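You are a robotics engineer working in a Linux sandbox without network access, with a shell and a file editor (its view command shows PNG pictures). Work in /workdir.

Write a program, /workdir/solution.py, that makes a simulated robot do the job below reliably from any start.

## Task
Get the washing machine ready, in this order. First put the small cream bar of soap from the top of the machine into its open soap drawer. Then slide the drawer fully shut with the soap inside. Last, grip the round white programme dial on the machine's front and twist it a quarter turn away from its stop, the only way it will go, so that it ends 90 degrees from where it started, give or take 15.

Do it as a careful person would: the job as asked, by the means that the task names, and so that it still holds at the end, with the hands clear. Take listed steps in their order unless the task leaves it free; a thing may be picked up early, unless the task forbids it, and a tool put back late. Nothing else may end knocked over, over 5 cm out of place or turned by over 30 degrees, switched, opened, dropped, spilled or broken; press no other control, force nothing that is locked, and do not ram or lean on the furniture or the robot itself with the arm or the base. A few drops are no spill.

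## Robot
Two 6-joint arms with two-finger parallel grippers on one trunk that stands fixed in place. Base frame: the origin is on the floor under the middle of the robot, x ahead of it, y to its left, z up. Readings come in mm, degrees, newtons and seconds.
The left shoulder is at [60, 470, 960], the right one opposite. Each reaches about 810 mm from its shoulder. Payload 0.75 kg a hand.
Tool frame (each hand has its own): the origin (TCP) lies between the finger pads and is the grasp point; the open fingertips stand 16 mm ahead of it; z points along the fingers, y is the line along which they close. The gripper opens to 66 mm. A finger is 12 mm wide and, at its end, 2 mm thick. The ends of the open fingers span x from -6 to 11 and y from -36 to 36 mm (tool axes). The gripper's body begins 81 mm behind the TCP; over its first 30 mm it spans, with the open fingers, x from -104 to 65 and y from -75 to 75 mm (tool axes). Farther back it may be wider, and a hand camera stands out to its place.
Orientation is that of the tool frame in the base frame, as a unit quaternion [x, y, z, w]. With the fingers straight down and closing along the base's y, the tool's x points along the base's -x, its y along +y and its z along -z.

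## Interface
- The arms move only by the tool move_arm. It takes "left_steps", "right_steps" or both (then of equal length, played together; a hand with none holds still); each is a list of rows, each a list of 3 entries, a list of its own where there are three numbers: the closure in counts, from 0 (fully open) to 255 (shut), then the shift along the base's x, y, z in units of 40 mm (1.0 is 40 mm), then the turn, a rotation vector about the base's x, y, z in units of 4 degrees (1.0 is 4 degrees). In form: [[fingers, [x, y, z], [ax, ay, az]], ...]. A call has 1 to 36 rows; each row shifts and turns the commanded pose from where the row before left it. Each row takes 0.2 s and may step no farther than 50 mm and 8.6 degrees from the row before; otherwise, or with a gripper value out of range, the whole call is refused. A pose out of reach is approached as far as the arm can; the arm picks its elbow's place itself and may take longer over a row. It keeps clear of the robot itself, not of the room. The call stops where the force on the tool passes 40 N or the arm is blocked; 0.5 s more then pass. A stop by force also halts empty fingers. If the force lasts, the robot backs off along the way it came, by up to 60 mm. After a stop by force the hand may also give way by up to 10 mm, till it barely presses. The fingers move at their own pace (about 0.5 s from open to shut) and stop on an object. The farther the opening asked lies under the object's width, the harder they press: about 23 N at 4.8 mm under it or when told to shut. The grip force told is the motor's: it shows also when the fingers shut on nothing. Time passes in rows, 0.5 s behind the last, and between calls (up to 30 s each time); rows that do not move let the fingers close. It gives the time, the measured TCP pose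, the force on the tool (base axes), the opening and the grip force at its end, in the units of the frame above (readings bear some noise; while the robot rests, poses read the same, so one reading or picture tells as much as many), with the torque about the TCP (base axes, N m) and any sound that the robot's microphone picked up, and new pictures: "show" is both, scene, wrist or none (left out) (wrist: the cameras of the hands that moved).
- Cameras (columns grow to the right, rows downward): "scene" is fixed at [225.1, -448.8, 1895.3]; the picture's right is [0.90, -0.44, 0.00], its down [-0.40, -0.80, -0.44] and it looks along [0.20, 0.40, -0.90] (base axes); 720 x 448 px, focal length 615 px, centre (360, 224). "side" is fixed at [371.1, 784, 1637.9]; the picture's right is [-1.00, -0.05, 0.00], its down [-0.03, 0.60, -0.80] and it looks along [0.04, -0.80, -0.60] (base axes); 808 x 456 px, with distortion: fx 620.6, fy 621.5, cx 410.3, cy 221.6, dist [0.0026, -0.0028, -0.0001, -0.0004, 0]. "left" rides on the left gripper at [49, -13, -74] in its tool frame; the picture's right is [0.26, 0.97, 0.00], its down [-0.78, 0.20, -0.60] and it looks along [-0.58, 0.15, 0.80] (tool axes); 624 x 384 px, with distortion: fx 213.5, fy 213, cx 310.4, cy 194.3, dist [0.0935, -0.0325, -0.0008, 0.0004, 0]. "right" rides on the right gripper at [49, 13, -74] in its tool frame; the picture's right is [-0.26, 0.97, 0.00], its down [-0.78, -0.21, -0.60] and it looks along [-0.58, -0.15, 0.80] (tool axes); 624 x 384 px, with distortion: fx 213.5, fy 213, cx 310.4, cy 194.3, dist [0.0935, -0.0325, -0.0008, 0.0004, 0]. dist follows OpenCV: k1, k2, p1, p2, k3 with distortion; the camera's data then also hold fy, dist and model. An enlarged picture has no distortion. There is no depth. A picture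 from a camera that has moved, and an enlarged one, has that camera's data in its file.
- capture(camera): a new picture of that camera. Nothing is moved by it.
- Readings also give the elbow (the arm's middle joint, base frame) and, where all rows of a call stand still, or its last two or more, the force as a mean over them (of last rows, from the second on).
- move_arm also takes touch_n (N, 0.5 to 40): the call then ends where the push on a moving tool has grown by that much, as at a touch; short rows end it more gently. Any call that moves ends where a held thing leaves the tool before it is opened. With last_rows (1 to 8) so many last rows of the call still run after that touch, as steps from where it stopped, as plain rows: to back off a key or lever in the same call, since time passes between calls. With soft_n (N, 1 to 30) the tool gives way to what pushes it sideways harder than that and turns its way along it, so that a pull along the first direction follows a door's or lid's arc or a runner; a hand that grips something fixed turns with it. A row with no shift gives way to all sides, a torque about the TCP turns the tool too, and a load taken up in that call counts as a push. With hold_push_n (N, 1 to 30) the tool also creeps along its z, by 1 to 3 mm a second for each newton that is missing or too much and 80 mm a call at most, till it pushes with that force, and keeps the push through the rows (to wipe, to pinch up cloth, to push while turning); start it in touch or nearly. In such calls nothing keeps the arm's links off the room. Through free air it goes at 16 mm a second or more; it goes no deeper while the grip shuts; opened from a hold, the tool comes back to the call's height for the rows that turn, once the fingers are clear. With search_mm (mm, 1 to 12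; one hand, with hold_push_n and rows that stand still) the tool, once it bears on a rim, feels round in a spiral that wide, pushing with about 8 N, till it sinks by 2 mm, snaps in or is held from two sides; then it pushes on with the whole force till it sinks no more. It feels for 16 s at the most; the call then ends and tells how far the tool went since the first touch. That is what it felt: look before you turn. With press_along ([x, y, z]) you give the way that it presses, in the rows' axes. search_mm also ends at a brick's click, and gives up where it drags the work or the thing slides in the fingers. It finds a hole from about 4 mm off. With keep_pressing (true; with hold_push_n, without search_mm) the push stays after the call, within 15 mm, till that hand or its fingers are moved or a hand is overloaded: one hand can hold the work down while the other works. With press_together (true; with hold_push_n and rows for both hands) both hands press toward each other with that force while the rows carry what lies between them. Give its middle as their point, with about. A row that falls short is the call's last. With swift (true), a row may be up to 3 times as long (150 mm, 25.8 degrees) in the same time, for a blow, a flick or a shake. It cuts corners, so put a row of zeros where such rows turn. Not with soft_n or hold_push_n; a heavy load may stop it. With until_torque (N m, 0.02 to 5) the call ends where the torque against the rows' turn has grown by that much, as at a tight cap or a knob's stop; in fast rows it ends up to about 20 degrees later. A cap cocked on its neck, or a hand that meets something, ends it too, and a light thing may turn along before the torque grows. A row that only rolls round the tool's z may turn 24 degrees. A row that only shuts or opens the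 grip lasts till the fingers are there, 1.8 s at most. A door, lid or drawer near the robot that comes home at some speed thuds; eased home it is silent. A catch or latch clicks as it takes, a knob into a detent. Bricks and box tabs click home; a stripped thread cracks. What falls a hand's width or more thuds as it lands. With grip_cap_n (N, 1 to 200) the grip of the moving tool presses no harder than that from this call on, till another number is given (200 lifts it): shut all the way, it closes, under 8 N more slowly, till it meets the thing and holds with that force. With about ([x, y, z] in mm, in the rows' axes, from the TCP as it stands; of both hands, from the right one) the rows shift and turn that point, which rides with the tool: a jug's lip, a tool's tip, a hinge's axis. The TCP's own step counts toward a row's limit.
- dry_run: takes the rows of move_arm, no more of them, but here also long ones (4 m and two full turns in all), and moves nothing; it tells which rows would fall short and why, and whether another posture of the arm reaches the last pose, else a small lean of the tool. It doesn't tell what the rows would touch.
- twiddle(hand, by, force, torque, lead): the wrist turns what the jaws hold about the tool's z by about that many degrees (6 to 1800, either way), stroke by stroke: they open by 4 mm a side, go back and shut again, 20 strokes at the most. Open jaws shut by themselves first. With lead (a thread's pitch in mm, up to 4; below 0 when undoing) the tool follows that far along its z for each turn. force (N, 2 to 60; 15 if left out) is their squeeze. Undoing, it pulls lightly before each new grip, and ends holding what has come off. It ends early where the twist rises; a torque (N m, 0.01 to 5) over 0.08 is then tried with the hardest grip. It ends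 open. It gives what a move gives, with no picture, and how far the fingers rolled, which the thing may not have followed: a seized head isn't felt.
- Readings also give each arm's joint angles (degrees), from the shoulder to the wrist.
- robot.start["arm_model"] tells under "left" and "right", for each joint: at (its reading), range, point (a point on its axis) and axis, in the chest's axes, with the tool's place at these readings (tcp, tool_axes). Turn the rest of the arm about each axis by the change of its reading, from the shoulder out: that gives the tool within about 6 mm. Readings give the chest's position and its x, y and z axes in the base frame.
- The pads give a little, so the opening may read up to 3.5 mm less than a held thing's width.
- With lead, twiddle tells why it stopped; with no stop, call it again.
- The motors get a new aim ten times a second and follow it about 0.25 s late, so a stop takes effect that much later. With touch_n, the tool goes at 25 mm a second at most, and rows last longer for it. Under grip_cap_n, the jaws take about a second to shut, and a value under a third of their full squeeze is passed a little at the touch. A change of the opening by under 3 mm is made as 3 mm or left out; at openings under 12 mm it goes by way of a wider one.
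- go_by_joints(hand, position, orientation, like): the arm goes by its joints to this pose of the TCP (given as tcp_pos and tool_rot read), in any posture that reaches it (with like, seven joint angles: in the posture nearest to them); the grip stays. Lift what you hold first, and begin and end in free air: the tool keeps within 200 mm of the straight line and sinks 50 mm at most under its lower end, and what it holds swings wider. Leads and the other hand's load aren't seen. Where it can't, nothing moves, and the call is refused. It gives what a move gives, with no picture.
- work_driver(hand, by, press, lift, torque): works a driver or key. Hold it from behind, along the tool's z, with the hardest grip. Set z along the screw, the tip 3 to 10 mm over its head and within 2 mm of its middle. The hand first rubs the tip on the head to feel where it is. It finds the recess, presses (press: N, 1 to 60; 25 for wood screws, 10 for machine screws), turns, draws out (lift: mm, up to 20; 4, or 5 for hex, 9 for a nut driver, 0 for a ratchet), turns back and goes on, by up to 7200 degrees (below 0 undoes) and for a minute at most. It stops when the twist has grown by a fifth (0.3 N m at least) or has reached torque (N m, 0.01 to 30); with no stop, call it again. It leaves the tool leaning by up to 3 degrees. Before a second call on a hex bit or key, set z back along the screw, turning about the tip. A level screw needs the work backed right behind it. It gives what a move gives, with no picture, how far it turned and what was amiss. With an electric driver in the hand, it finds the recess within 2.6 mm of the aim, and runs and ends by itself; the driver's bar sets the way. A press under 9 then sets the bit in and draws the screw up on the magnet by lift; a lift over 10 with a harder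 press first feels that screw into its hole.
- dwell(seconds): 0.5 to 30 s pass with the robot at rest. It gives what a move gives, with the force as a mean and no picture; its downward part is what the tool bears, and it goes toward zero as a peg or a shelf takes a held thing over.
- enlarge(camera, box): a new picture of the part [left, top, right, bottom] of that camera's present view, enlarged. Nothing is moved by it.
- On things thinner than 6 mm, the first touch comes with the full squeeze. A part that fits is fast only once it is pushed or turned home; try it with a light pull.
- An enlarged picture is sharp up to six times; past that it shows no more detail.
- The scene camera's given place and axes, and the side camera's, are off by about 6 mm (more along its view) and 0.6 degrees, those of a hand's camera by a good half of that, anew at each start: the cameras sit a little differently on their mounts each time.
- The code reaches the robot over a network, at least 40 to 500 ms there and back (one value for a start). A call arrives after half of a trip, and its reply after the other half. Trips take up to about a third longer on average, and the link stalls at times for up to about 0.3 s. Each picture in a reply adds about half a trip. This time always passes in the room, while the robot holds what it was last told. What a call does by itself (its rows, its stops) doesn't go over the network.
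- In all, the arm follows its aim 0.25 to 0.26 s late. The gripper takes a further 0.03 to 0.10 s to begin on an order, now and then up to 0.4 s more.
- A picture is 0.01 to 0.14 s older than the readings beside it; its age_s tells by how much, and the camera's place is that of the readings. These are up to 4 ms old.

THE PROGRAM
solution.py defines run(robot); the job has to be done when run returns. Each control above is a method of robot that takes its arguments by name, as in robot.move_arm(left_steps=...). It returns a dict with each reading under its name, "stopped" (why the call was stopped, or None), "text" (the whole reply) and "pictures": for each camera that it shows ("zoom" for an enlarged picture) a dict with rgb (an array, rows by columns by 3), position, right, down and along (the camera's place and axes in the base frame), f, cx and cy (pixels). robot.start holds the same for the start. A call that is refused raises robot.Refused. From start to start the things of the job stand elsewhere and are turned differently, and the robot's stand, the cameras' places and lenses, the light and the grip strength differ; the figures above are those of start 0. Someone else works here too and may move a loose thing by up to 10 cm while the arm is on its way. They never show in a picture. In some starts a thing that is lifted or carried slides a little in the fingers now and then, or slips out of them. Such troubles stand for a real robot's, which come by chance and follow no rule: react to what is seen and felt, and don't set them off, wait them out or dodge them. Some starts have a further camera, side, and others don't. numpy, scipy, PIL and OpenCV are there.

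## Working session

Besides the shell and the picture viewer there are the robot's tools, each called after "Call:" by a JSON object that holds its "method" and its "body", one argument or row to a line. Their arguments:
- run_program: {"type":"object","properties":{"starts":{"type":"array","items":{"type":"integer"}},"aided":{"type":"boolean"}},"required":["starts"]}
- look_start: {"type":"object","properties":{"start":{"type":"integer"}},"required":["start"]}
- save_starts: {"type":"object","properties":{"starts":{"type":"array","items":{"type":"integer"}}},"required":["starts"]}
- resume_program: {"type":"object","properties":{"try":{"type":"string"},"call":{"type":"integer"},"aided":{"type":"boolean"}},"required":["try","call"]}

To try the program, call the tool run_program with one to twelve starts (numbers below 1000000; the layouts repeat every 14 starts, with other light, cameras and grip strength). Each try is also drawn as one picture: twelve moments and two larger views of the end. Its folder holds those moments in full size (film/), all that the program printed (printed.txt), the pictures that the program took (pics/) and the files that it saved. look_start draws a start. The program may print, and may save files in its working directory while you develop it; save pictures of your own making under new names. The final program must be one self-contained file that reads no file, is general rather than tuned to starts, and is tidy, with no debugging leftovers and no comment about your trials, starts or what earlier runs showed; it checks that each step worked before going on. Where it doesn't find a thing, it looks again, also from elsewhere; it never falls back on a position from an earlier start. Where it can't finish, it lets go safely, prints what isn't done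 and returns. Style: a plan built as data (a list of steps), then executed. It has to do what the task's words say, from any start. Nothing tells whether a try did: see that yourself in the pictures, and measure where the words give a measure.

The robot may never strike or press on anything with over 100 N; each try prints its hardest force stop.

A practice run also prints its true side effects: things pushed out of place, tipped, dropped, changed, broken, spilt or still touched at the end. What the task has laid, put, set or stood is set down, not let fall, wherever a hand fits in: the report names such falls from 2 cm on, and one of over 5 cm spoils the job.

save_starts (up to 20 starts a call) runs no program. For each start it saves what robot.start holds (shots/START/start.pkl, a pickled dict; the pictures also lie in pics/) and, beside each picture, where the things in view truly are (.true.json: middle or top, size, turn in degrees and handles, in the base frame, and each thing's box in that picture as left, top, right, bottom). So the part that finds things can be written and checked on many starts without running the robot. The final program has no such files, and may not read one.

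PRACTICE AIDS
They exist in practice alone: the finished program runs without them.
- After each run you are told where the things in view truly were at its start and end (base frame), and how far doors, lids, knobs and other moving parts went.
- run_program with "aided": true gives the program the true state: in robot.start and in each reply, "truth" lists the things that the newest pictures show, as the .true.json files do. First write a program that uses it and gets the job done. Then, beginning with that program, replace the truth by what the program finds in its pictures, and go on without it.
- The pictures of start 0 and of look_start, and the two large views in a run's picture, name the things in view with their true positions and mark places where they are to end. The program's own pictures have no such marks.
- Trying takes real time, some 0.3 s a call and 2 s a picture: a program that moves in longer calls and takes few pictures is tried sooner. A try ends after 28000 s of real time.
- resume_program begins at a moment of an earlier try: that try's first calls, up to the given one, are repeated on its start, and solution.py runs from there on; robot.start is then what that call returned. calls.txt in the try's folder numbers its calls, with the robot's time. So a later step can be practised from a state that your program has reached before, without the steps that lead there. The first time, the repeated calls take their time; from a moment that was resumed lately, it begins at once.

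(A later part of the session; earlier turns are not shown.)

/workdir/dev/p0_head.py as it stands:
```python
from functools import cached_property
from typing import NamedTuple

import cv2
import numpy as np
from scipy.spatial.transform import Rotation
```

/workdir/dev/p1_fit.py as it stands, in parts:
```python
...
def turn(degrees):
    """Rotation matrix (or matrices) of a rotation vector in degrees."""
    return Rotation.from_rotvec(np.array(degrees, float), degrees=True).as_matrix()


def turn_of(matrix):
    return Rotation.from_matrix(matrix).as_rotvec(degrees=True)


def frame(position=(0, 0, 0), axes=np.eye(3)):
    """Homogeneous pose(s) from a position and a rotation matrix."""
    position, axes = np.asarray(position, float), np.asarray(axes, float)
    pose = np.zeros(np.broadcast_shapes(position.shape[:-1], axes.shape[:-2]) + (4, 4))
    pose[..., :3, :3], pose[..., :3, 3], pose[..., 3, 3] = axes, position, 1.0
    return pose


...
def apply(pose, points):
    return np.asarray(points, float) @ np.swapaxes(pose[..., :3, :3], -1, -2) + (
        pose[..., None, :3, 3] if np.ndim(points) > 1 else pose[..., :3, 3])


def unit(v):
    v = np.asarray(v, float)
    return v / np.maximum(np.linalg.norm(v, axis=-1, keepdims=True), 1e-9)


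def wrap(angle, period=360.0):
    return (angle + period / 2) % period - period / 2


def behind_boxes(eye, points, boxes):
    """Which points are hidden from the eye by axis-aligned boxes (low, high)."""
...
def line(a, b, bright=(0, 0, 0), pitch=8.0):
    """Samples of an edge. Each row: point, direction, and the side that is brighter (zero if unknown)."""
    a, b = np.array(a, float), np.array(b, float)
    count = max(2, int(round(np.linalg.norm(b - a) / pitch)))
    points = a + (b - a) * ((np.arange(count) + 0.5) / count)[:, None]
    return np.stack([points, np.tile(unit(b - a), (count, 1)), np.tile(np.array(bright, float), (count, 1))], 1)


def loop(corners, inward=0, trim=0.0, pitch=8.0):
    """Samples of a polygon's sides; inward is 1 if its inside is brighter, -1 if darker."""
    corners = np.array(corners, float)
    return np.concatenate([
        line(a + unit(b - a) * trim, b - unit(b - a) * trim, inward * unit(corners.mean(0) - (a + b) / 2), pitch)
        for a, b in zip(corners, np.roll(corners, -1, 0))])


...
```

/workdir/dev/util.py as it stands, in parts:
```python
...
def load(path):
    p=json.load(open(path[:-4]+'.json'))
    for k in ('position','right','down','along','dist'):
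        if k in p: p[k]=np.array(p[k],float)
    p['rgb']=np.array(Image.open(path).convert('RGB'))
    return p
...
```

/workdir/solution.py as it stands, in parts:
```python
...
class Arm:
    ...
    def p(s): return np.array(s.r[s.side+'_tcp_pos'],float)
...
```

```bash
cd /workdir; cat runs/005_start0/dyn.txt | sed 's/  */ /g'
```

```text
arrive [0. 0. 0.] [-0.2 0.9 -3.4] [-14.6 -29.7 -3.4] 20.9 
dwell [0. 0. 0.] [-0.3 1.5 -3.7] [-12.9 -26.2 -2.2] 23.1 
dwell [0. 0. 0.] [-0.3 1.8 -3.7] [-10.1 -22.2 -0.9] 25.3 
step [ 0. 0. -10.] [-0.2 2.5 -8.6] [3. 4.8 6.4] 26.2 
step [ 0. 0. -20.] [ -0.4 2.2 -18.6] [2.6 4.4 6. ] 27.1 
step [ 0. 0. -30.] [ -0.5 2. -28.8] [3.1 4.3 6.4] 28.0 
step [ 0. 0. -40.] [ -1. 1.6 -39.3] [3.1 6.4 5.7] 28.9 
step [ 0. 0. -50.] [ -0.4 2.1 -48. ] [2.5 4.5 5.6] 29.8 
dwell [ 0. 0. -50.] [ -0.8 1.8 -49.6] [2.2 2.6 5.4] 32.5 
step [ 0. 0. -40.] [ -1.4 -0.2 -49.6] [-12.3 -22.9 -1.8] 33.4 
step [ 0. 0. -30.] [ -1.3 -0.3 -44.2] [ -9.8 -19.1 -3.5] 34.3 
step [ 0. 0. -20.] [ -1.7 -1.3 -41. ] [ -6.3 -13. -5.8] 35.1 
step [ 0. 0. -10.] [ -2.3 -2. -36.3] [-3.9 -8.5 -6.9] 36.1 
step [0. 0. 0.] [ -2.2 -1.7 -30. ] [-2.7 -6. -7.7] 37.0 
step [ 0. 0. 10.] [ -1.7 -0.9 -20.1] [-3.1 -5. -7. ] 37.8 
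step [ 0. 0. 20.] [-0.9 0.2 -8.5] [-3.1 -7.3 -7.5] 38.7 
dwell [ 0. 0. 20.] [-0.8 0.2 -6.8] [-2.3 -3.3 -7.3] 41.4 
step [ 0. 0. 10.] [ -1.3 0.3 -14. ] [15. 29.8 1.7] 42.3 
step [0. 0. 0.] [ -1.1 1.2 -18.6] [12.7 24.8 1.9] 43.2 
step [ 0. 0. -10.] [ -1.1 1.1 -26.1] [10.7 21.4 1.9] 44.1 
dwell [ 0. 0. -10.] [ -1.2 0.8 -26.5] [ 9.9 18.2 1.4] 46.8 
step [ 0. 4. -10.] [ 0.6 3.7 -17.9] [-13.5 -28.6 -2.2] 47.7 
step [ 0. 8. -10.] [ 1.2 7.2 -14.2] [-14.2 -30.9 -2.7] 48.6 
step [ 0. 12. -10.] [ 0.7 11.8 -13.8] [-14.8 -31.6 -3.1] 49.6 
step [ 0. 16. -10.] [ 1. 15.4 -15.2] [-14. -31.4 -2.8] 50.6 
dwell [ 0. 16. -10.] [ 0.9 16.2 -14.6] [-11.6 -25.9 -2.5] 53.3 
step [ 0. 12. -10.] [ -1.5 12.9 -26.2] [ 9.9 20.9 2.9] 54.1 
step [ 0. 8. -10.] [ -4.3 8.4 -43.4] [11. 20.8 1.5] 55.5 stopped in row 1 (right hand): the force on the tool passed its limit at 40 N (the readings are from after the stop); the commanded pose is now the measured one
step [ 0. 4. -10.] [ -6.9 4.2 -57.6] [14.6 33.2 -2.2] 56.4 
step [ 0. 0. -10.] [ -7.5 0.3 -58.9] [16.4 34.8 -2.9] 57.3 
step [ 0. -4. -10.] [ -7.3 -3.9 -58.9] [17.2 33.3 -3.1] 58.2 
dwell [ 0. -4. -10.] [ -7.1 -4.3 -58.6] [14.7 30.3 -2.9] 60.9 
step [ 4. -4. -10.] [ -3.7 -4.9 -54.3] [-5.8 -9.1 -6.1] 61.9 
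step [ 8. -4. -10.] [ 1.3 -3.7 -46.8] [ -9.5 -15.9 -3.8] 62.8 
step [ 12. -4. -10.] [ 6.4 -2.1 -36.8] [-13.6 -25.1 -1.9] 63.7 
dwell [ 12. -4. -10.] [ 6.7 -1.9 -36. ] [ -8.7 -16.1 -0.2] 66.4 
step [ 8. -4. -10.] [ 5.7 -3.7 -40. ] [ 8.7 15.8 4. ] 67.3 
step [ 4. -4. -10.] [ 1.9 -4.8 -46.9] [12.4 23.3 0.8] 68.3 
step [ 0. -4. -10.] [ -2.8 -5.2 -52.7] [15.4 26.3 -0.9] 69.2 
step [ -4. -4. -10.] [ -7.3 -6.7 -59.9] [16.8 32.9 -3.7] 70.2 
dwell [ -4. -4. -10.] [ -8. -6.2 -59.1] [12.3 22.2 -5.2] 72.9 
touch [ -4. -4. -60.] [ -8.3 -5. -61.5] [10.5 18.5 1.1] 74.0 stopped in row 2 (right hand): the force on the tool changed by as much as was asked; the commanded pose now lies on the row's line, as far along as the tool got
up [ -4. -4. -10.] [ -7.5 -6.1 -32.1] [-0.1 -1. -7.6] 75.1 
dwell [ -4. -4. -10.] [ -7.6 -5.3 -29.9] [ 1.6 2.5 -7.6] 77.8 
touch [ -4. -4. -60.] [ -8.2 -5.7 -29.4] [-11.7 -22.7 -4. ] 78.9 stopped in row 2 (right hand): the force on the tool changed by as much as was asked; the commanded pose now lies on the row's line, as far along as the tool got
up [ -4. -4. -10.] [-7.7 -5.5 12.1] [ -7.8 -13.7 -6.4] 80.0 
dwell [ -4. -4. -10.] [-8. -5.5 13.9] [ -5.9 -11. -5.4] 82.7 
```

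```bash
cd /workdir/dev; cat > p2_models.py <<'EOF'
# ---------------------------------------------------------------- shapes
# Machine frame: origin on the floor under the dial's pivot, x into the machine, y to the left, z up (mm).

TOP_Z, TOP_DEPTH, TOP_Y = 850.0, 590.0, (-304.5, 295.0)
RIM_Z, FLOOR_Z = 816.0, 733.0
TRAY_WALLS = ((94.7, 98.5, 816.3), (135.8, 139.4, 814.5), (179.7, 183.3, 814.5), (265.7, 269.5, 816.3))
WIDE_BAY_Y = (TRAY_WALLS[2][1], TRAY_WALLS[3][0])
PANEL_Y, PANEL_Z, PANEL_THICK, TRAY_FRONT = (79.5, 289.3), (733.3, 824.3), 18.2, 22.3
HANDLE_Y, HANDLE_Z, HANDLE_OUT = (124.3, 245.8), 767.0, 26.6
DIAL_Z, DIAL_OUT, DIAL_RADIUS, DIAL_FACE_RADIUS = 776.0, 21.0, 24.0, 20.5
SOAP_HALF = np.array([37.5, 24.0, 10.0])
FULL_GAP = 66.0


def drawer_outline(slide):
    front, back, low, high = -slide, PANEL_THICK - slide, *PANEL_Z
    (right, left), lip = PANEL_Y, -slide - HANDLE_OUT
    parts = [line([front, right + 6, high], [front, left - 6, high], (1, 0, 0)),
             line([back, right + 6, high], [back, left - 6, high], (-1, 0, 0)),
             line([front, right + 6, low], [front, left - 6, low], (0, 0, 1), 12),
             line([lip, HANDLE_Y[0] + 3, HANDLE_Z], [lip, HANDLE_Y[1] - 3, HANDLE_Z], (1, 0, 0))]
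    for y, handle_y, inward in zip(PANEL_Y, HANDLE_Y, (1, -1)):
        parts += [line([front + 4, y, high], [back - 4, y, high], (0, inward, 0), 3),
                  line([front, y, high - 8], [front, y, low + 8]), line([back, y, high - 8], [back, y, low + 8]),
                  line([lip + 3, handle_y, HANDLE_Z], [front - 3, handle_y, HANDLE_Z], (0, inward, 0), 5)]
    if slide > 50:
        wall = TRAY_FRONT - slide
        parts.append(line([wall, TRAY_WALLS[0][0] + 12, RIM_Z], [wall, TRAY_WALLS[3][1] - 12, RIM_Z], (-1, 0, 0)))
        for a, b, z in TRAY_WALLS:
            parts += [line([wall + 12, a, z], [15, a, z], (0, 1, 0)), line([wall + 12, b, z], [15, b, z], (0, -1, 0))]
    return np.concatenate(parts)


def dial_outline(count=36):
    angle = np.arange(count) * 2 * np.pi / count
    out = np.column_stack([0 * angle, np.cos(angle), np.sin(angle)])
    return np.stack([[-DIAL_OUT, 0, DIAL_Z] + DIAL_FACE_RADIUS * out, np.cross([1, 0, 0], out), out], 1)


def body_outline():
    (right, left), z = TOP_Y, TOP_Z - 1.7
    display = [[-0.7, y, h] for y, h in ((-279, 781.7), (-130.6, 781.7), (-130.6, 811.6), (-279, 811.6))]
    return np.concatenate([
        line([0.8, right + 8, z], [0.8, left - 8, z], pitch=12),
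        line([8, left, z], [TOP_DEPTH - 8, left, z], (0, -1, 0), 20),
        line([8, right, z], [TOP_DEPTH - 8, right, z], (0, 1, 0), 20),
        line([TOP_DEPTH, right + 8, z], [TOP_DEPTH, left - 8, z], (-1, 0, 0), 30),
        line([-0.7, 73.2, 733], [-0.7, 73.2, 819]), loop(display, -1, 2), dial_outline()])


def machine_boxes(slide):
    """The machine's solid parts, a little shrunk, for telling what is hidden."""
    boxes = [([2.3, TOP_Y[0] + 1.5, 830], [TOP_DEPTH - 1.5, TOP_Y[1] - 1.5, TOP_Z - 2.2]),
             ([3.3, TOP_Y[0] + 2.5, 0], [TOP_DEPTH - 2.5, 72, 830]),
             ([0.6 - slide, PANEL_Y[0] + 0.6, PANEL_Z[0] + 0.6], [PANEL_THICK - 0.6 - slide, PANEL_Y[1] - 0.6, PANEL_Z[1] - 0.6]),
             ([0.6 - slide - HANDLE_OUT, HANDLE_Y[0] + 0.6, HANDLE_Z - 20], [-slide, HANDLE_Y[1] - 0.6, HANDLE_Z - 0.6]),
             ([TRAY_FRONT - slide, TRAY_WALLS[0][0], FLOOR_Z - 3], [30, TRAY_WALLS[3][1], FLOOR_Z - 0.6]),
             ([0.6 - DIAL_OUT, -17, DIAL_Z - 17], [0, 17, DIAL_Z + 17])]
    return boxes + [([TRAY_FRONT - slide, a + 0.3, FLOOR_Z], [30, b - 0.3, z - 0.6]) for a, b, z in TRAY_WALLS]


def machine_in_view(slide, outline=None):
    """A function that gives the samples of the machine that a camera can see."""
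    outline = np.concatenate([body_outline(), drawer_outline(slide)]) if outline is None else outline
    boxes = machine_boxes(slide)
    return lambda pose: outline[~behind_boxes(np.linalg.inv(pose)[:3, 3], outline[:, 0], boxes)]


def soap_silhouette(pose):
    """Samples of the soap's silhouette, for its pose in the camera's frame."""
    eye, parts, inset = np.linalg.inv(pose)[:3, 3], [], SOAP_HALF - 0.5
    for along in range(3):
        i, j = (along + 1) % 3, (along + 2) % 3
        for si in (-1, 1):
            for sj in (-1, 1):
                if (si * eye[i] > SOAP_HALF[i]) != (sj * eye[j] > SOAP_HALF[j]):
                    outward, half = np.zeros(3), np.zeros(3)
                    outward[[i, j]], half[along] = (si, sj), SOAP_HALF[along] - 3.5
                    parts.append(line(outward * inset - half, outward * inset + half, unit(outward), 3))
    return np.concatenate(parts) if parts else np.zeros((0, 3, 3))


def soap_corners():
    return np.array([[x, y, z] for x in (-1, 1) for y in (-1, 1) for z in (-1, 1)]) * SOAP_HALF


def finger_outline(gap):
    """Edges of both fingers that the hand's camera sees against the background (tool frame)."""
    parts, half = [], gap / 2 + 0.6
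    for s in (1, -1):
        tip, shoulder = np.array([8.0, s * (half + 2.4), 16]), np.array([18.1, s * (half + 22.8), -33])
        pad, root = np.array([-1.9, s * half, 16]), np.array([-25.5, s * (half + 6.4), -50])
        parts += [line(tip + 0.03 * (shoulder - tip), tip + 0.55 * (shoulder - tip), (1, 0.5 * s, 0), 2),
                  line(pad + 0.04 * (root - pad), pad + 0.8 * (root - pad), (-0.1, -s, 0), 3),
                  line([7, s * half, 16], pad + [1, 0, 0], (0, -s, 0.5), 1.3)]
    return np.concatenate(parts)


def finger_hulls(gap):
    """Corner points of a generous hull round each finger (tool frame)."""
    corners = np.array([(10, -2, 19), (10, 4, 19), (-4, -2, 19), (-4, 4, 19), (22, 1, -33), (22, 25, -33), (-20, 1, -33),
                        (-20, 25, -33), (22, 3, -45), (22, 28, -45), (-27, 3, -58), (0, 28, -58)], float)
    return [(corners + [0, gap / 2, 0]) * [1, s, 1] for s in (1, -1)]


EOF
cat > p3_arm.py <<'EOF'
# ---------------------------------------------------------------- the arm

class Trouble(Exception):
    """A step can't be done as planned."""


def lean(heading, pitch, roll=0.0, spin=0.0):
    """Tool axes: fingers down, pitched forward along a heading, rolled about it, and spun about themselves."""
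    return (turn([0, 0, heading]) @ turn([roll, 0, 0]) @ turn([0, -pitch, 0]) @ np.diag([-1.0, 1, -1])
            @ turn([0, 0, spin]))


def blend(a, b, share):
    """The pose that lies a share of the way from a to b."""
    return frame(a[:3, 3] + share * (b[:3, 3] - a[:3, 3]), turn(share * turn_of(b[:3, :3] @ a[:3, :3].T)) @ a[:3, :3])


def apart(a, b):
    return np.linalg.norm(a[:3, 3] - b[:3, 3]), np.linalg.norm(turn_of(a[:3, :3] @ b[:3, :3].T))


class Arm:
    """One arm. Its joints stick within a band round their aim, so each aim leads its joint by that band."""

    BAND = np.array([0.5, 1.3, 0.6, 0.4, 0.4, 0.4])

    def __init__(self, robot, side):
        self.robot, self.side, self.reply, self.closure = robot, side, robot.start, 0
        model = robot.start["arm_model"][side]
        self.used = [k for k, axis in enumerate(model["axis"]) if np.any(axis)]
        chest = frame(robot.start["chest position"], np.array(robot.start["chest axes"], float).T)
        self.axes = unit(np.array(model["axis"], float)[self.used]) @ chest[:3, :3].T
        self.points = apply(chest, np.array(model["point"], float)[self.used])
        self.rest, self.range = np.array(model["at"], float)[self.used], np.array(model["range"], float)[self.used]
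        self.rest_pose = chest @ frame(model["tcp"], Rotation.from_matrix(np.array(model["tool_axes"]).T).as_matrix())
        self.shoulder = self.points[1]
        self.wrist_back = float(np.linalg.norm(self.rest_pose[:3, 3] - self.points[4]))
        self.aim, self.band = self.joints, self.BAND.copy()
        self.middle, self.way = np.zeros(6), np.zeros(6)

    def reading(self, name):
        return np.array(self.reply[f"{self.side}_{name}"], float)

    @property
    def joints(self):
        return self.reading("joint angles")[self.used]

    @property
    def read_pose(self):
        return frame(self.reading("tcp_pos"), Rotation.from_quat(self.reading("tool_rot")).as_matrix())

    @property
    def gap(self):
        return float(self.reading("finger_gap"))

    def chain(self, joints):
        """The tool's pose and its Jacobian (mm and degrees per degree)."""
        pose, axes, points = np.eye(4), [], []
        for axis, point, rotation in zip(self.axes, self.points, turn(self.axes * (joints - self.rest)[:, None])):
            axes.append(pose[:3, :3] @ axis)
            points.append(apply(pose, point))
            pose = pose @ frame(point - rotation @ point, rotation)
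        pose = pose @ self.rest_pose
        return pose, np.vstack([np.radians(np.cross(axes, pose[:3, 3] - np.array(points))).T, np.array(axes).T])

    def solve(self, pose, seed):
        """Joint angles for a pose, near the seed; None if there are none."""
        joints, scale = np.array(seed, float), np.array([1, 1, 1, 4, 4, 4.0])
        for _ in range(60):
            now, jacobian = self.chain(joints)
            miss = np.r_[pose[:3, 3] - now[:3, 3], turn_of(pose[:3, :3] @ now[:3, :3].T)] * scale
            if np.abs(miss).max() < 0.02:
                return joints
            jacobian = jacobian * scale[:, None]
            step = np.linalg.solve(jacobian.T @ jacobian + 1e-3 * np.eye(6), jacobian.T @ miss)
            joints += step * min(1.0, 20 / np.abs(step).max())
            joints[2] = max(joints[2], 15.0)
        return None

    def posture(self, pose):
        """The elbow-up posture for a pose with the wrist bent its usual way, or None."""
        wrist = pose[:3, 3] - self.wrist_back * pose[:3, 2] - self.shoulder
        bearing = np.degrees(np.arctan2(wrist[1], wrist[0])) * np.sign(self.axes[0][2])
        for swivel in (0, -70, 70):
            joints = self.solve(pose, [bearing, 20, 90, swivel, 50, 0])
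            if joints is not None:
                if joints[4] < 0:
                    joints[3:] = joints[3] + 180, -joints[4], joints[5] + 180
                joints[3:] = wrap(joints[3:])
                return joints if self.allows(joints) else None
        return None

    def allows(self, joints, margin=4.0):
        return bool(np.all((joints > self.range[:, 0] + margin) & (joints < self.range[:, 1] - margin)))

    def stretch(self, pose):
        """Distance from the shoulder to the wrist."""
        return float(np.linalg.norm(pose[:3, 3] - self.wrist_back * pose[:3, 2] - self.shoulder))

    def send(self, rows, **options):
        self.reply = self.robot.move_arm(**{f"{self.side}_steps": rows}, **options)
        return self.reply

    def wait(self, rows=1, **options):
        return self.send([[self.closure, [0, 0, 0], [0, 0, 0]]] * rows, **options)

    def set_gap(self, gap, **options):
        self.closure = int(np.clip(round(255 * (1 - gap / FULL_GAP)), 0, 255))
        self.wait(3, **options)

    def rows_between(self, a, b, speed):
        """Rows that take the aim from joint angles a to b, and the aim after each."""
        far, turned = apart(self.chain(a)[0], self.chain(b)[0])
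        count = int(max(1, np.ceil(far / (0.2 * speed)), np.ceil(max(turned, np.abs(b - a).max()) / 6)))
        while True:
            aims = [a + (b - a) * k / count for k in range(count + 1)]
            poses = [self.chain(aim)[0] for aim in aims]
            steps = [(q[:3, 3] - p[:3, 3], turn_of(q[:3, :3] @ p[:3, :3].T)) for p, q in zip(poses, poses[1:])]
            if all(np.linalg.norm(shift) < 48 and np.linalg.norm(twist) < 8.4 for shift, twist in steps):
                return [([self.closure, (shift / 40).tolist(), (twist / 4).tolist()], aim)
                        for (shift, twist), aim in zip(steps, aims[1:])]
            count += 1

    def drive(self, postures, speed=120.0, **options):
        """Goes through postures, straight in the joints. Returns why it was stopped, or None."""
        here, aim, rows = self.joints, self.aim, []
        before, way = here, np.zeros(6)
        for there in postures:
            way = np.where(np.abs(there - here) > 0.12, np.sign(there - here), 0)
            held = np.clip(aim - here, self.middle - 0.6 * self.band, self.middle + 0.6 * self.band)
            lead = np.where(way != 0, self.middle + way * self.band, held)
            if np.abs(there - here).max() < 12 and np.abs(here + lead - aim).max() > 0.3:
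                rows += self.rows_between(aim, here + lead, 240)
                aim = here + lead
            rows += self.rows_between(aim, there + lead, speed)
            if there is not postures[-1]:
                before = there
            here, aim = there, there + lead
        rows.append(([self.closure, [0, 0, 0], [0, 0, 0]], aim))
        for k in range(0, len(rows), 36):
            self.send([row for row, _ in rows[k:k + 36]], **options)
            self.aim = rows[k:k + 36][-1][1]
            stopped = self.reply["stopped"] or next((key for key in self.reply if "out of reach" in key), None)
            if stopped:
                self.aim, self.middle, self.way = self.joints, np.zeros(6), np.zeros(6)
                return stopped
        self.learn(before, way)
        return None

    def learn(self, before, way):
        """Moves each joint's band so that it explains where the joint came to rest."""
        lag, moved = self.aim - self.joints, (self.joints - before) * way > 0.15
        edge = self.middle + way * self.band
        outside = (lag - edge) * way > 0
        reversed_ = (self.way == -way) & (np.abs(self.joints - before) < 10) & (moved | outside)
        self.band = np.clip(self.band + np.where(reversed_, 0.4 * (lag - edge) * way, 0), 0.4 * self.BAND, 2 * self.BAND)
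        self.middle = np.where(moved | outside, lag - way * self.band, self.middle)
        self.way = np.where(moved, way, self.way)


EOF
cat > build.sh <<'EOF'
#!/bin/bash
cd /workdir/dev; cat "$@" > ../solution.py
EOF
chmod +x build.sh
cat > x1.py <<'EOF'
import pickle
np.set_printoptions(precision=2,suppress=True,linewidth=200)
def run(robot):
    T={t['name'].split()[-1]:t for t in robot.start['truth']}; O=np.array(T['drawer']['handles'][0])+[194,-185,-751]
    L=Arm(robot,'left');R=Arm(robot,'right');f=open('dyn.txt','w');rec=[]
    def go(A,pose,tag,speed=120):
        q=A.posture(pose);q0=A.joints;s=A.drive([q],speed)
        print(tag,'err',(A.read_pose[:3,3]-pose[:3,3]).round(1),'dq',(q-q0).round(1),'lag',A.aim-A.joints,'band',A.band,'F',round(np.linalg.norm(A.reading('ft_force'))),round(A.stretch(pose)),s or '',file=f)
        rec.append((tag,q0,q,A.aim.copy(),A.joints,A.reading('ft_force'),A.reading('moment')))
    go(L,frame([300,640,1130],lean(20,15)),'left')
    go(R,frame([330,-400,1100],lean(20,25)),'up')
    go(R,frame(O+[45,0,960],lean(25,25)),'stage')
    A=lean(90,25,-10,180)
    go(R,frame(O+[45,0,980],A),'flip');go(R,frame(O+[-90,60,950],A),'front')
    P=O+[-90,224,900]
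    go(R,frame(P,A),'drawer');go(R,frame(P,A),'again')
    for d in([0,0,-20],[0,4,0],[0,-4,0],[4,0,0],[-4,0,0],[0,0,10],[0,0,-10],[0,-3,-3],[0,2,0],[0,0,-25],[0,0,60]):
        P=P+d;go(R,frame(P,A),str(d),50)
    go(R,frame(O+[-80,0,950],A),'back');go(R,frame(O+[-80,0,900],lean(0,45,0,180)),'back')
    P=O+[-60,0,795];A=lean(0,72,0,180);go(R,frame(P,A),'dial');go(R,frame(P,A),'again')
    for d in([0,4,0],[0,-4,0],[0,0,4],[0,0,-4],[10,0,0],[-10,0,0]):
        P=P+d;go(R,frame(P,A),str(d),50)
    for x in(-20,-35,-55,-75):
        for hd,pt in((0,90),(0,83),(0,75),(15,90),(15,80)):
            res=''
            for sp in(180,225,270,315):
                G=frame(O+[x,0,776],lean(hd,pt,0,sp));H=R.read_pose
                r=robot.dry_run(right_steps=[[0,((G[:3,3]-H[:3,3])/40).tolist(),(turn_of(G[:3,:3]@H[:3,:3].T)/4).tolist()]])
                res+=' B' if 'body' in r['text'] else ' x' if 'short' in r['text'] else ' ok'
            print(x,hd,pt,res,file=f)
    print(r['text'],file=f)
    pickle.dump(rec,open('rec.pkl','wb'))
EOF
./build.sh p0_head.py p1_fit.py p2_models.py p3_arm.py x1.py; python3 -c "
import sys,pickle;sys.path.insert(0,'..')
from solution import *
class R: start=pickle.load(open('../shots/4/start.pkl','rb'))
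A=Arm(R,'right');print(A.posture(frame([386,59,800],lean(90,25,-10,180))),A.posture(frame([420,-165,776],lean(0,80,0,180))),Arm(R,'left').posture(frame([300,640,1130],lean(20,15))))"
```

```text
[ 56.48  48.85  67.78   9.69  37.52 137.88] [  61.85   51.32  114.29 -115.11   73.57  -13.26] [-38.53 -20.46  98.76   4.71  87.5  -18.19]
```

Call:
{"method": "run_program", "body": {
  "starts": [4],
  "aided": true
}}

```text
start 4: the program ran to its end; ended at 66 s after 108 calls; force stops 0; side effects: none; picture: runs/006_start4/film.png
truly, at the start (base frame, mm): guest soap middle [590.0, -266.0, 860.0], turned 169.0 degrees; washing machine soap drawer middle [387.0, 16.0, 770.0], slid to 170.0 (shut 0.0, open 200.0); washing machine program dial middle [466.0, -165.0, 776.0], turned to 0.0 degrees (shut 0.0, open 315.0); washing powder cup middle [525.0, 10.0, 905.0], turned -90.0 degrees
truly, at the end (base frame, mm): guest soap middle [590.0, -266.0, 860.0], turned 169.0 degrees; washing machine soap drawer middle [387.0, 16.0, 770.0], slid to 170.0 (shut 0.0, open 200.0); washing machine program dial middle [466.0, -165.0, 776.0], turned to 0.0 degrees (shut 0.0, open 315.0); washing machine power button middle [474.0, -320.0, 760.0], slid to -0.0 (shut 0.0, open 2.0); washing powder cup middle [525.0, 10.0, 905.0], turned -90.0 degrees; washing machine start button middle [474.0, -425.0, 760.0], slid to -0.0 (shut 0.0, open 2.0); washing machine door middle [473.0, -172.0, 442.0], turned to 0.0 degrees (shut 0.0, open 130.0)
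truly, parts that move: washing machine soap drawer slides from 0 (shut) to 200 (open) mm: 170 at the start, 170 to 170 on the way, 170 at the end; washing machine program dial turns from 0 (shut) to 315 (open) degrees: 0 at the start, 0 to 0 on the way, 0 at the end; washing machine start button slides from 0 (shut) to 2 (open) mm: -0 at the start, -0 to -0 on the way, -0 at the end; washing machine power button slides from 0 (shut) to 2 (open) mm: -0 at the start, -0 to -0 on the way, -0 at the end; washing machine door turns from 0 (shut) to 130 (open) degrees: 0 at the start, 0 to 0 on the way, 0 at the end
```

```bash
cd /workdir; cat runs/006_start4/dyn.txt | sed 's/  */ /g'
```

```text
left err [-1. 1.2 7.3] dq [-92.4 -47.4 39.3 4.7 -6.9 -72.1] lag [ 1.17 -1.56 2.16 -1.69 -1.8 0.91] band [0.5 1.3 0.6 0.4 0.4 0.4] F 17 437 
up err [-2. 1. 4.2] dq [ 66.2 -32. 32.7 3.7 -26.4 45.8] lag [-0.19 -0.94 1.13 1.05 -1.01 -0.41] band [0.5 1.3 0.6 0.4 0.4 0.4] F 12 375 
stage err [ -1.1 -2. -17.6] dq [ 22.1 55.5 -35.1 -8.1 -19.9 19.7] lag [-0.37 0.37 -1.01 1.32 -0.28 -1.28] band [0.5 1.3 0.6 0.16 0.4 0.4 ] F 17 503 
flip err [ 4. -4.5 2.6] dq [-8. 0.8 -7.6 26.5 10.9 95.3] lag [-0.38 -0.87 1.78 1.04 -2.71 -0.93] band [0.2 1.3 0.6 0.16 0.4 0.4 ] F 16 522 
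front err [-0.9 -3.3 2.6] dq [ 17.4 -14.1 28.6 -4.5 -20.5 14.1] lag [ 0.24 -2.55 2.04 0.51 -3.01 -0.56] band [0.2 1.3 0.6 0.24 0.4 0.4 ] F 18 440 
drawer err [-2.4 0. -5.3] dq [ 13.1 28.4 -36.5 -8.8 5.9 18.8] lag [ 0.32 -0.34 0.66 -0.56 -2.23 0.67] band [0.2 1.3 0.6 0.24 0.39 0.4 ] F 21 546 
again err [0.7 1.1 0.8] dq [ 0.1 -0.4 -0.2 -1.1 -0. 1.2] lag [ 0.23 -3.33 1.58 -0.14 -3.11 0.2 ] band [0.2 1.46 0.6 0.24 0.39 0.4 ] F 8 546 
[0, 0, -20] err [-3.3 -2.4 -6.2] dq [-0. 0.8 2.6 0.8 -3.6 -1. ] lag [ 0.11 -0.69 2.51 0.32 -3.63 -0.59] band [0.2 1.46 0.49 0.23 0.64 0.4 ] F 6 542 
[0, 4, 0] err [ 0.6 -0.9 -0.6] dq [ 0.1 0.5 -1.7 -0.2 -0. 0.4] lag [ 0.23 -0.61 1.25 -0.29 -3.19 0.33] band [0.2 1.46 0.6 0.29 0.64 0.45] F 20 546 
[0, -4, 0] err [-0.3 1. 1.8] dq [-0.1 -0.7 1.1 0.1 -0.4 -0.3] lag [ 0.11 -3.29 2.28 -0.01 -3.26 -0.26] band [0.2 1.37 0.54 0.29 0.64 0.33] F 21 542 
[4, 0, 0] err [-3.6 -1.5 -1.5] dq [-0.5 0.7 -1.1 0.3 0.9 -0.1] lag [-0.15 -0.33 0.71 0.11 -2.32 -0.1 ] band [0.23 1.46 0.74 0.29 0.5 0.33] F 22 544 
[-4, 0, 0] err [-0.6 0.5 -0.2] dq [ 0.3 -0.3 0.4 -0.3 -0.8 0.4] lag [ 0.19 -3.32 2.31 0. -3.55 0.1 ] band [0.2 1.49 0.79 0.16 0.59 0.21] F 26 542 
[0, 0, 10] err [-0.9 3.4 4.2] dq [-0.1 -0.7 -0.7 0.3 1.2 -0. ] lag [-0. -3.53 1.95 0.11 -3.16 -0.02] band [0.2 1.49 0.3 0.16 0.27 0.21] F 7 544 
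[0, 0, -10] err [-0.9 0.6 -2.5] dq [-0.1 0.4 2. -0. -2.2 -0.3] lag [-0.02 -0.73 2.28 -0.18 -3.33 -0.02] band [0.2 1.42 0.24 0.16 0.16 0.16] F 7 542 
[0, -3, -3] err [ 1. -0.7 3.9] dq [-0.2 -0.5 1. -0. -0.5 -0.1] lag [-0.1 -3.19 2.37 0.05 -3.62 -0.05] band [0.2 1.27 0.24 0.16 0.16 0.16] F 25 539 
[0, 2, 0] err [-1.2 0.6 -0.6] dq [ 0.2 0.7 -0.6 0.1 0. 0.1] lag [ 0.22 -0.61 1.59 -0.07 -3.25 -0.14] band [0.2 1.29 0.36 0.16 0.16 0.16] F 22 541 
[0, 0, -25] err [-2.1 0.4 -0.3] dq [-0.1 1.9 1.3 0.4 -3.1 -0.9] lag [ 0.06 -0.33 1.7 -0.32 -3.11 -0.1 ] band [0.2 1.29 0.24 0.16 0.16 0.16] F 6 537 
[0, 0, 60] err [ 1.4 0.6 -1. ] dq [-0.1 -3.6 -5.3 -1.5 9. 1.5] lag [-0.01 -3.22 1.7 -0.15 -2.85 -0.04] band [0.2 1.41 0.24 0.16 0.16 0.16] F 8 548 
back err [ 0.1 -3.2 4. ] dq [-20.6 -32.3 44.4 13.6 -6.9 -29.4] lag [-0.15 -2.22 1.46 1.08 -2.5 -1.06] band [0.2 1.41 0.24 0.16 0.16 0.16] F 16 412 
back err [ -9.8 1.1 -10.5] dq [ 21.6 7.5 9.5 -83.6 -3.1 -187.8] lag [ 0.51 1.01 0.33 -2.88 0.42 2.62] band [0.2 1.57 0.24 0.16 0.16 0.16] F 5 371 
dial err [-3.2 6.6 1.3] dq [ 4.3 28.6 0.9 -51. 25.1 60. ] lag [ 0.37 1.85 -0.8 -0.02 1.92 0.82] band [0.2 1.57 0.24 0.16 0.16 0.16] F 7 362 
again err [-1. -2.7 -2.3] dq [-0.1 0.8 -1.1 2.9 1.2 -2.1] lag [ 0.02 1.59 -1.72 0.57 1.71 -0.01] band [0.2 1.57 0.41 0.27 0.16 0.37] F 11 362 
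[0, 4, 0] err [0.1 0.8 0.5] dq [ 0.4 -0. -1.2 0.8 -0.3 -1.1] lag [ 0.29 0.94 -1.35 0.01 1.28 0.54] band [0.2 1.57 0.41 0.27 0.21 0.37] F 6 366 
[0, -4, 0] err [1.4 1.9 6.3] dq [-0.4 -0.3 1.2 -1.1 -0. 1.2] lag [ 0.05 -0.71 -0.76 0.14 1.35 0.45] band [0.2 1.24 0.32 0.16 0.21 0.16] F 16 362 
[0, 0, 4] err [-0.5 0.3 0.7] dq [ 0.2 0.1 0. 0.9 -0.2 -1.3] lag [ 0.41 -0.11 -0.96 0.54 1.29 -0.07] band [0.2 1.24 0.32 0.19 0.21 0.24] F 7 361 
[0, 0, -4] err [-0.9 0.2 -1.3] dq [-0. 0.8 -0.3 -0.1 0.2 0.3] lag [ 0.28 1.61 -1.54 0.42 1.7 0.39] band [0.2 1.17 0.37 0.16 0.2 0.24] F 12 362 
[10, 0, 0] err [-0.4 -0.9 -1.1] dq [-1.5 0.2 -1.2 -0.8 -0.8 -0.6] lag [ 0.03 1.57 -1.68 0.62 1.24 0.19] band [0.2 1.17 0.37 0.16 0.22 0.16] F 12 367 
[-10, 0, 0] err [0.5 0.3 2.1] dq [ 1.5 -0.4 1. 1.3 0.7 0.9] lag [ 0.39 -0.53 -0.67 0.3 1.67 0.89] band [0.2 1.08 0.48 0.16 0.22 0.31] F 16 362 
-20 0 90 ok ok ok ok
-20 0 83 ok ok ok ok
-20 0 75 ok ok ok ok
-20 15 90 ok ok ok ok
-20 15 80 ok ok ok ok
-35 0 90 ok ok ok ok
-35 0 83 ok ok ok ok
-35 0 75 ok ok ok ok
-35 15 90 ok ok ok ok
-35 15 80 ok ok ok ok
-55 0 90 ok ok ok ok
-55 0 83 ok ok ok ok
-55 0 75 ok ok ok ok
-55 15 90 ok ok ok ok
-55 15 80 ok ok ok ok
-75 0 90 ok ok ok ok
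-75 0 83 ok ok ok ok
-75 0 75 ok ok ok ok
-75 15 90 ok ok ok ok
-75 15 80 ok ok ok ok
every row is in reach
```

```bash
cd /workdir/dev; python3 -c "
import sys,pickle;sys.path.insert(0,'..')
from solution import *
class R: start=pickle.load(open('../shots/4/start.pkl','rb'))
A=Arm(R,'right');rec=pickle.load(open('../runs/006_start4/rec.pkl','rb'))[1:]
T=[];Lg=[]
for tag,q0,q,aim,q1,F,M in rec:
    P,J=A.chain(q1);tau=-(np.degrees(J[:3]).T@F/1000+J[3:].T@M);T.append(tau);Lg.append(aim-q1)
    C=A.chain(aim)[0]
    print(tag[:12].ljust(12),''.join('+' if d>.15 else '-' if d<-.15 else '0' for d in q1-q0),'tau',tau,'lag',(aim-q1).round(1),(C[:3,3]-P[:3,3]).round(0),turn_of(P[:3,:3].T@C[:3,:3]).round(1))
T=np.array(T);Lg=np.array(Lg)
for s in(slice(4,16),slice(18,26)):
  print([np.polyfit(T[s,j],Lg[s,j],1).round(2) for j in range(6)])
" | sed 's/  */ /g'
```

```text
up +-++-+ tau [0.62 0.53 3.89 0.45 1.91 0.08] lag [-0.2 -0.9 1.1 1.1 -1. -0.4] [-2. 2. -1.] [-0.8 -0.9 0.1]
stage ++---+ tau [ 0.56 -1.32 -5.27 -0.11 -3.55 -0.02] lag [-0.4 0.4 -1. 1.3 -0.3 -1.3] [4. 3. 3.] [-1. -0.7 -0.1]
flip -+-+++ tau [-1.6 -0.84 -4.19 0.18 -3.16 0.07] lag [-0.4 -0.9 1.8 1. -2.7 -0.9] [ 3. -1. 1.] [-1.7 1.3 0.2]
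front +-+--+ tau [ 1.74 -0.68 4.42 0.03 2.92 -0.02] lag [ 0.2 -2.5 2. 0.5 -3. -0.6] [-1. 0. 13.] [-2.6 2.3 -0.5]
drawer ++--++ tau [ 0.02 -1.37 -5.26 0.21 -3.61 -0. ] lag [ 0.3 -0.3 0.7 -0.6 -2.2 0.7] [1. 4. 2.] [-1.4 1.2 0.1]
again 00--++ tau [ 0.03 -4.58 -2.64 0.05 -0.37 -0.05] lag [ 0.2 -3.3 1.6 -0.1 -3.1 0.2] [ 2. 5. 31.] [-2.9 3.9 -0.2]
[0, 0, -20] 0+++-- tau [ 0.03 3.36 2.55 -0.08 0.66 0.01] lag [ 0.1 -0.7 2.5 0.3 -3.6 -0.6] [-0. 1. -3.] [-1.1 1.5 -0.3]
[0, 4, 0] 0+-0-+ tau [-0.15 -1.47 -5.23 0.26 -3.73 0.07] lag [ 0.2 -0.6 1.2 -0.3 -3.2 0.3] [2. 5. 3.] [-1.7 1.8 -0. ]
[0, -4, 0] 0-+0-- tau [ 1.25 -0.22 4.26 0.05 3.34 -0.09] lag [ 0.1 -3.3 2.3 -0. -3.3 -0.3] [ 2. 3. 26.] [-2.6 3.3 -0.5]
[4, 0, 0] -+-++0 tau [-0.84 -1.48 -5.43 0.15 -3.65 0.09] lag [-0.1 -0.3 0.7 0.1 -2.3 -0.1] [4. 3. 2.] [-1.3 1.5 0.1]
[-4, 0, 0] +-+--+ tau [ 0.93 -0.32 5.23 -0.02 4.07 -0.02] lag [ 0.2 -3.3 2.3 0. -3.5 0.1] [ 2. 4. 26.] [-2.7 3.6 -0.2]
[0, 0, 10] 0--++0 tau [ 0.44 -4.1 -2.11 0.32 -0.08 0.05] lag [-0. -3.5 2. 0.1 -3.2 -0. ] [ 3. 3. 31.] [-2.8 3.8 -0.1]
[0, 0, -10] 0+++-- tau [-0.42 3.36 2.64 -0.17 0.74 0.02] lag [-0. -0.7 2.3 -0.2 -3.3 -0. ] [ 2. -0. -2.] [-1.4 1.2 0. ]
[0, -3, -3] --+--0 tau [ 0.46 0.44 5.64 -0.16 4.04 -0.02] lag [-0.1 -3.2 2.4 0.1 -3.6 -0.1] [ 4. 2. 25.] [-2.8 3.4 -0. ]
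[0, 2, 0] ++-+-+ tau [-0.24 -1.46 -5.46 0.13 -3.57 -0.03] lag [ 0.2 -0.6 1.6 -0.1 -3.2 -0.1] [1. 3. 1.] [-1.5 1.7 -0.3]
[0, 0, -25] 0+++-- tau [ 0.34 3.51 2.59 -0.01 0.69 0.02] lag [ 0.1 -0.3 1.7 -0.3 -3.1 -0.1] [ 2. 1. -3.] [-1.4 1.1 -0.3]
[0, 0, 60] 0---++ tau [ 0.21 -4.39 -2.63 0.13 -0.4 -0.05] lag [-0. -3.2 1.7 -0.2 -2.8 -0. ] [ 3. 2. 28.] [-2.7 3.4 -0.3]
back --++-- tau [ 0.7 -0.77 4.1 -0.22 2.57 0.02] lag [-0.2 -2.2 1.5 1.1 -2.5 -1.1] [ 1. -0. 12.] [-2.7 2. -0.3]
back +++--- tau [ 0.63 2.28 1.5 0.39 -0.3 -0.08] lag [ 0.5 1. 0.3 -2.9 0.4 2.6] [ 0. 0. -5.] [-0.5 1.1 -0.7]
dial +++-++ tau [-0.17 2.97 2.31 0.76 -0.69 0.04] lag [ 0.4 1.8 -0.8 -0. 1.9 0.8] [-0. -0. -5.] [-0.5 1.3 -0.1]
again -+-++- tau [ 1.05 1.73 -1.59 -0.85 -1.19 -0.01] lag [ 0. 1.6 -1.7 0.6 1.7 -0. ] [ 4. 1. -2.] [-1. 1.5 0.3]
[0, 4, 0] +0-+-- tau [ 1.11 0.39 -1.2 -0.74 -0.9 -0.05] lag [ 0.3 0.9 -1.4 0. 1.3 0.5] [2. 5. 1.] [-0.1 1.4 0.8]
[0, -4, 0] --+-0+ tau [-1.81 -4.07 0.77 0.74 2.45 0.01] lag [ 0. -0.7 -0.8 0.1 1.3 0.5] [ 4. 4. 12.] [-0.1 1.9 1.7]
[0, 0, 4] +00+-- tau [-0.16 -1.96 0.03 0.19 0.92 0.01] lag [ 0.4 -0.1 -1. 0.5 1.3 -0.1] [2. 5. 8.] [-0.2 1.6 0.9]
[0, 0, -4] 0+--++ tau [ 1.64 1.95 -1.63 -0.91 -1.54 0.03] lag [ 0.3 1.6 -1.5 0.4 1.7 0.4] [ 2. 3. -2.] [-0.7 1.5 0.4]
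[10, 0, 0] -+---- tau [ 1.37 1.73 -1.7 -1.16 -1.79 -0.11] lag [ 0. 1.6 -1.7 0.6 1.2 0.2] [ 4. 2. -3.] [-0.9 1. 0.5]
[-10, 0, 0] +-++++ tau [-0.67 -4.66 0.31 0.63 2.85 0.1 ] lag [ 0.4 -0.5 -0.7 0.3 1.7 0.9] [ 2. 4. 11.] [-0.1 2. 1.9]
[array([0.05, 0.09]), array([ 0.25, -1.6 ]), array([0.12, 1.8 ]), array([-0.36, -0.06]), array([-0.1 , -3.16]), array([ 0.7, -0. ])]
[array([0.01, 0.24]), array([0.36, 0.74]), array([ 0.35, -0.99]), array([-0.59, -0.19]), array([-0.06, 1.34]), array([-5.73, 0.5 ])]
```

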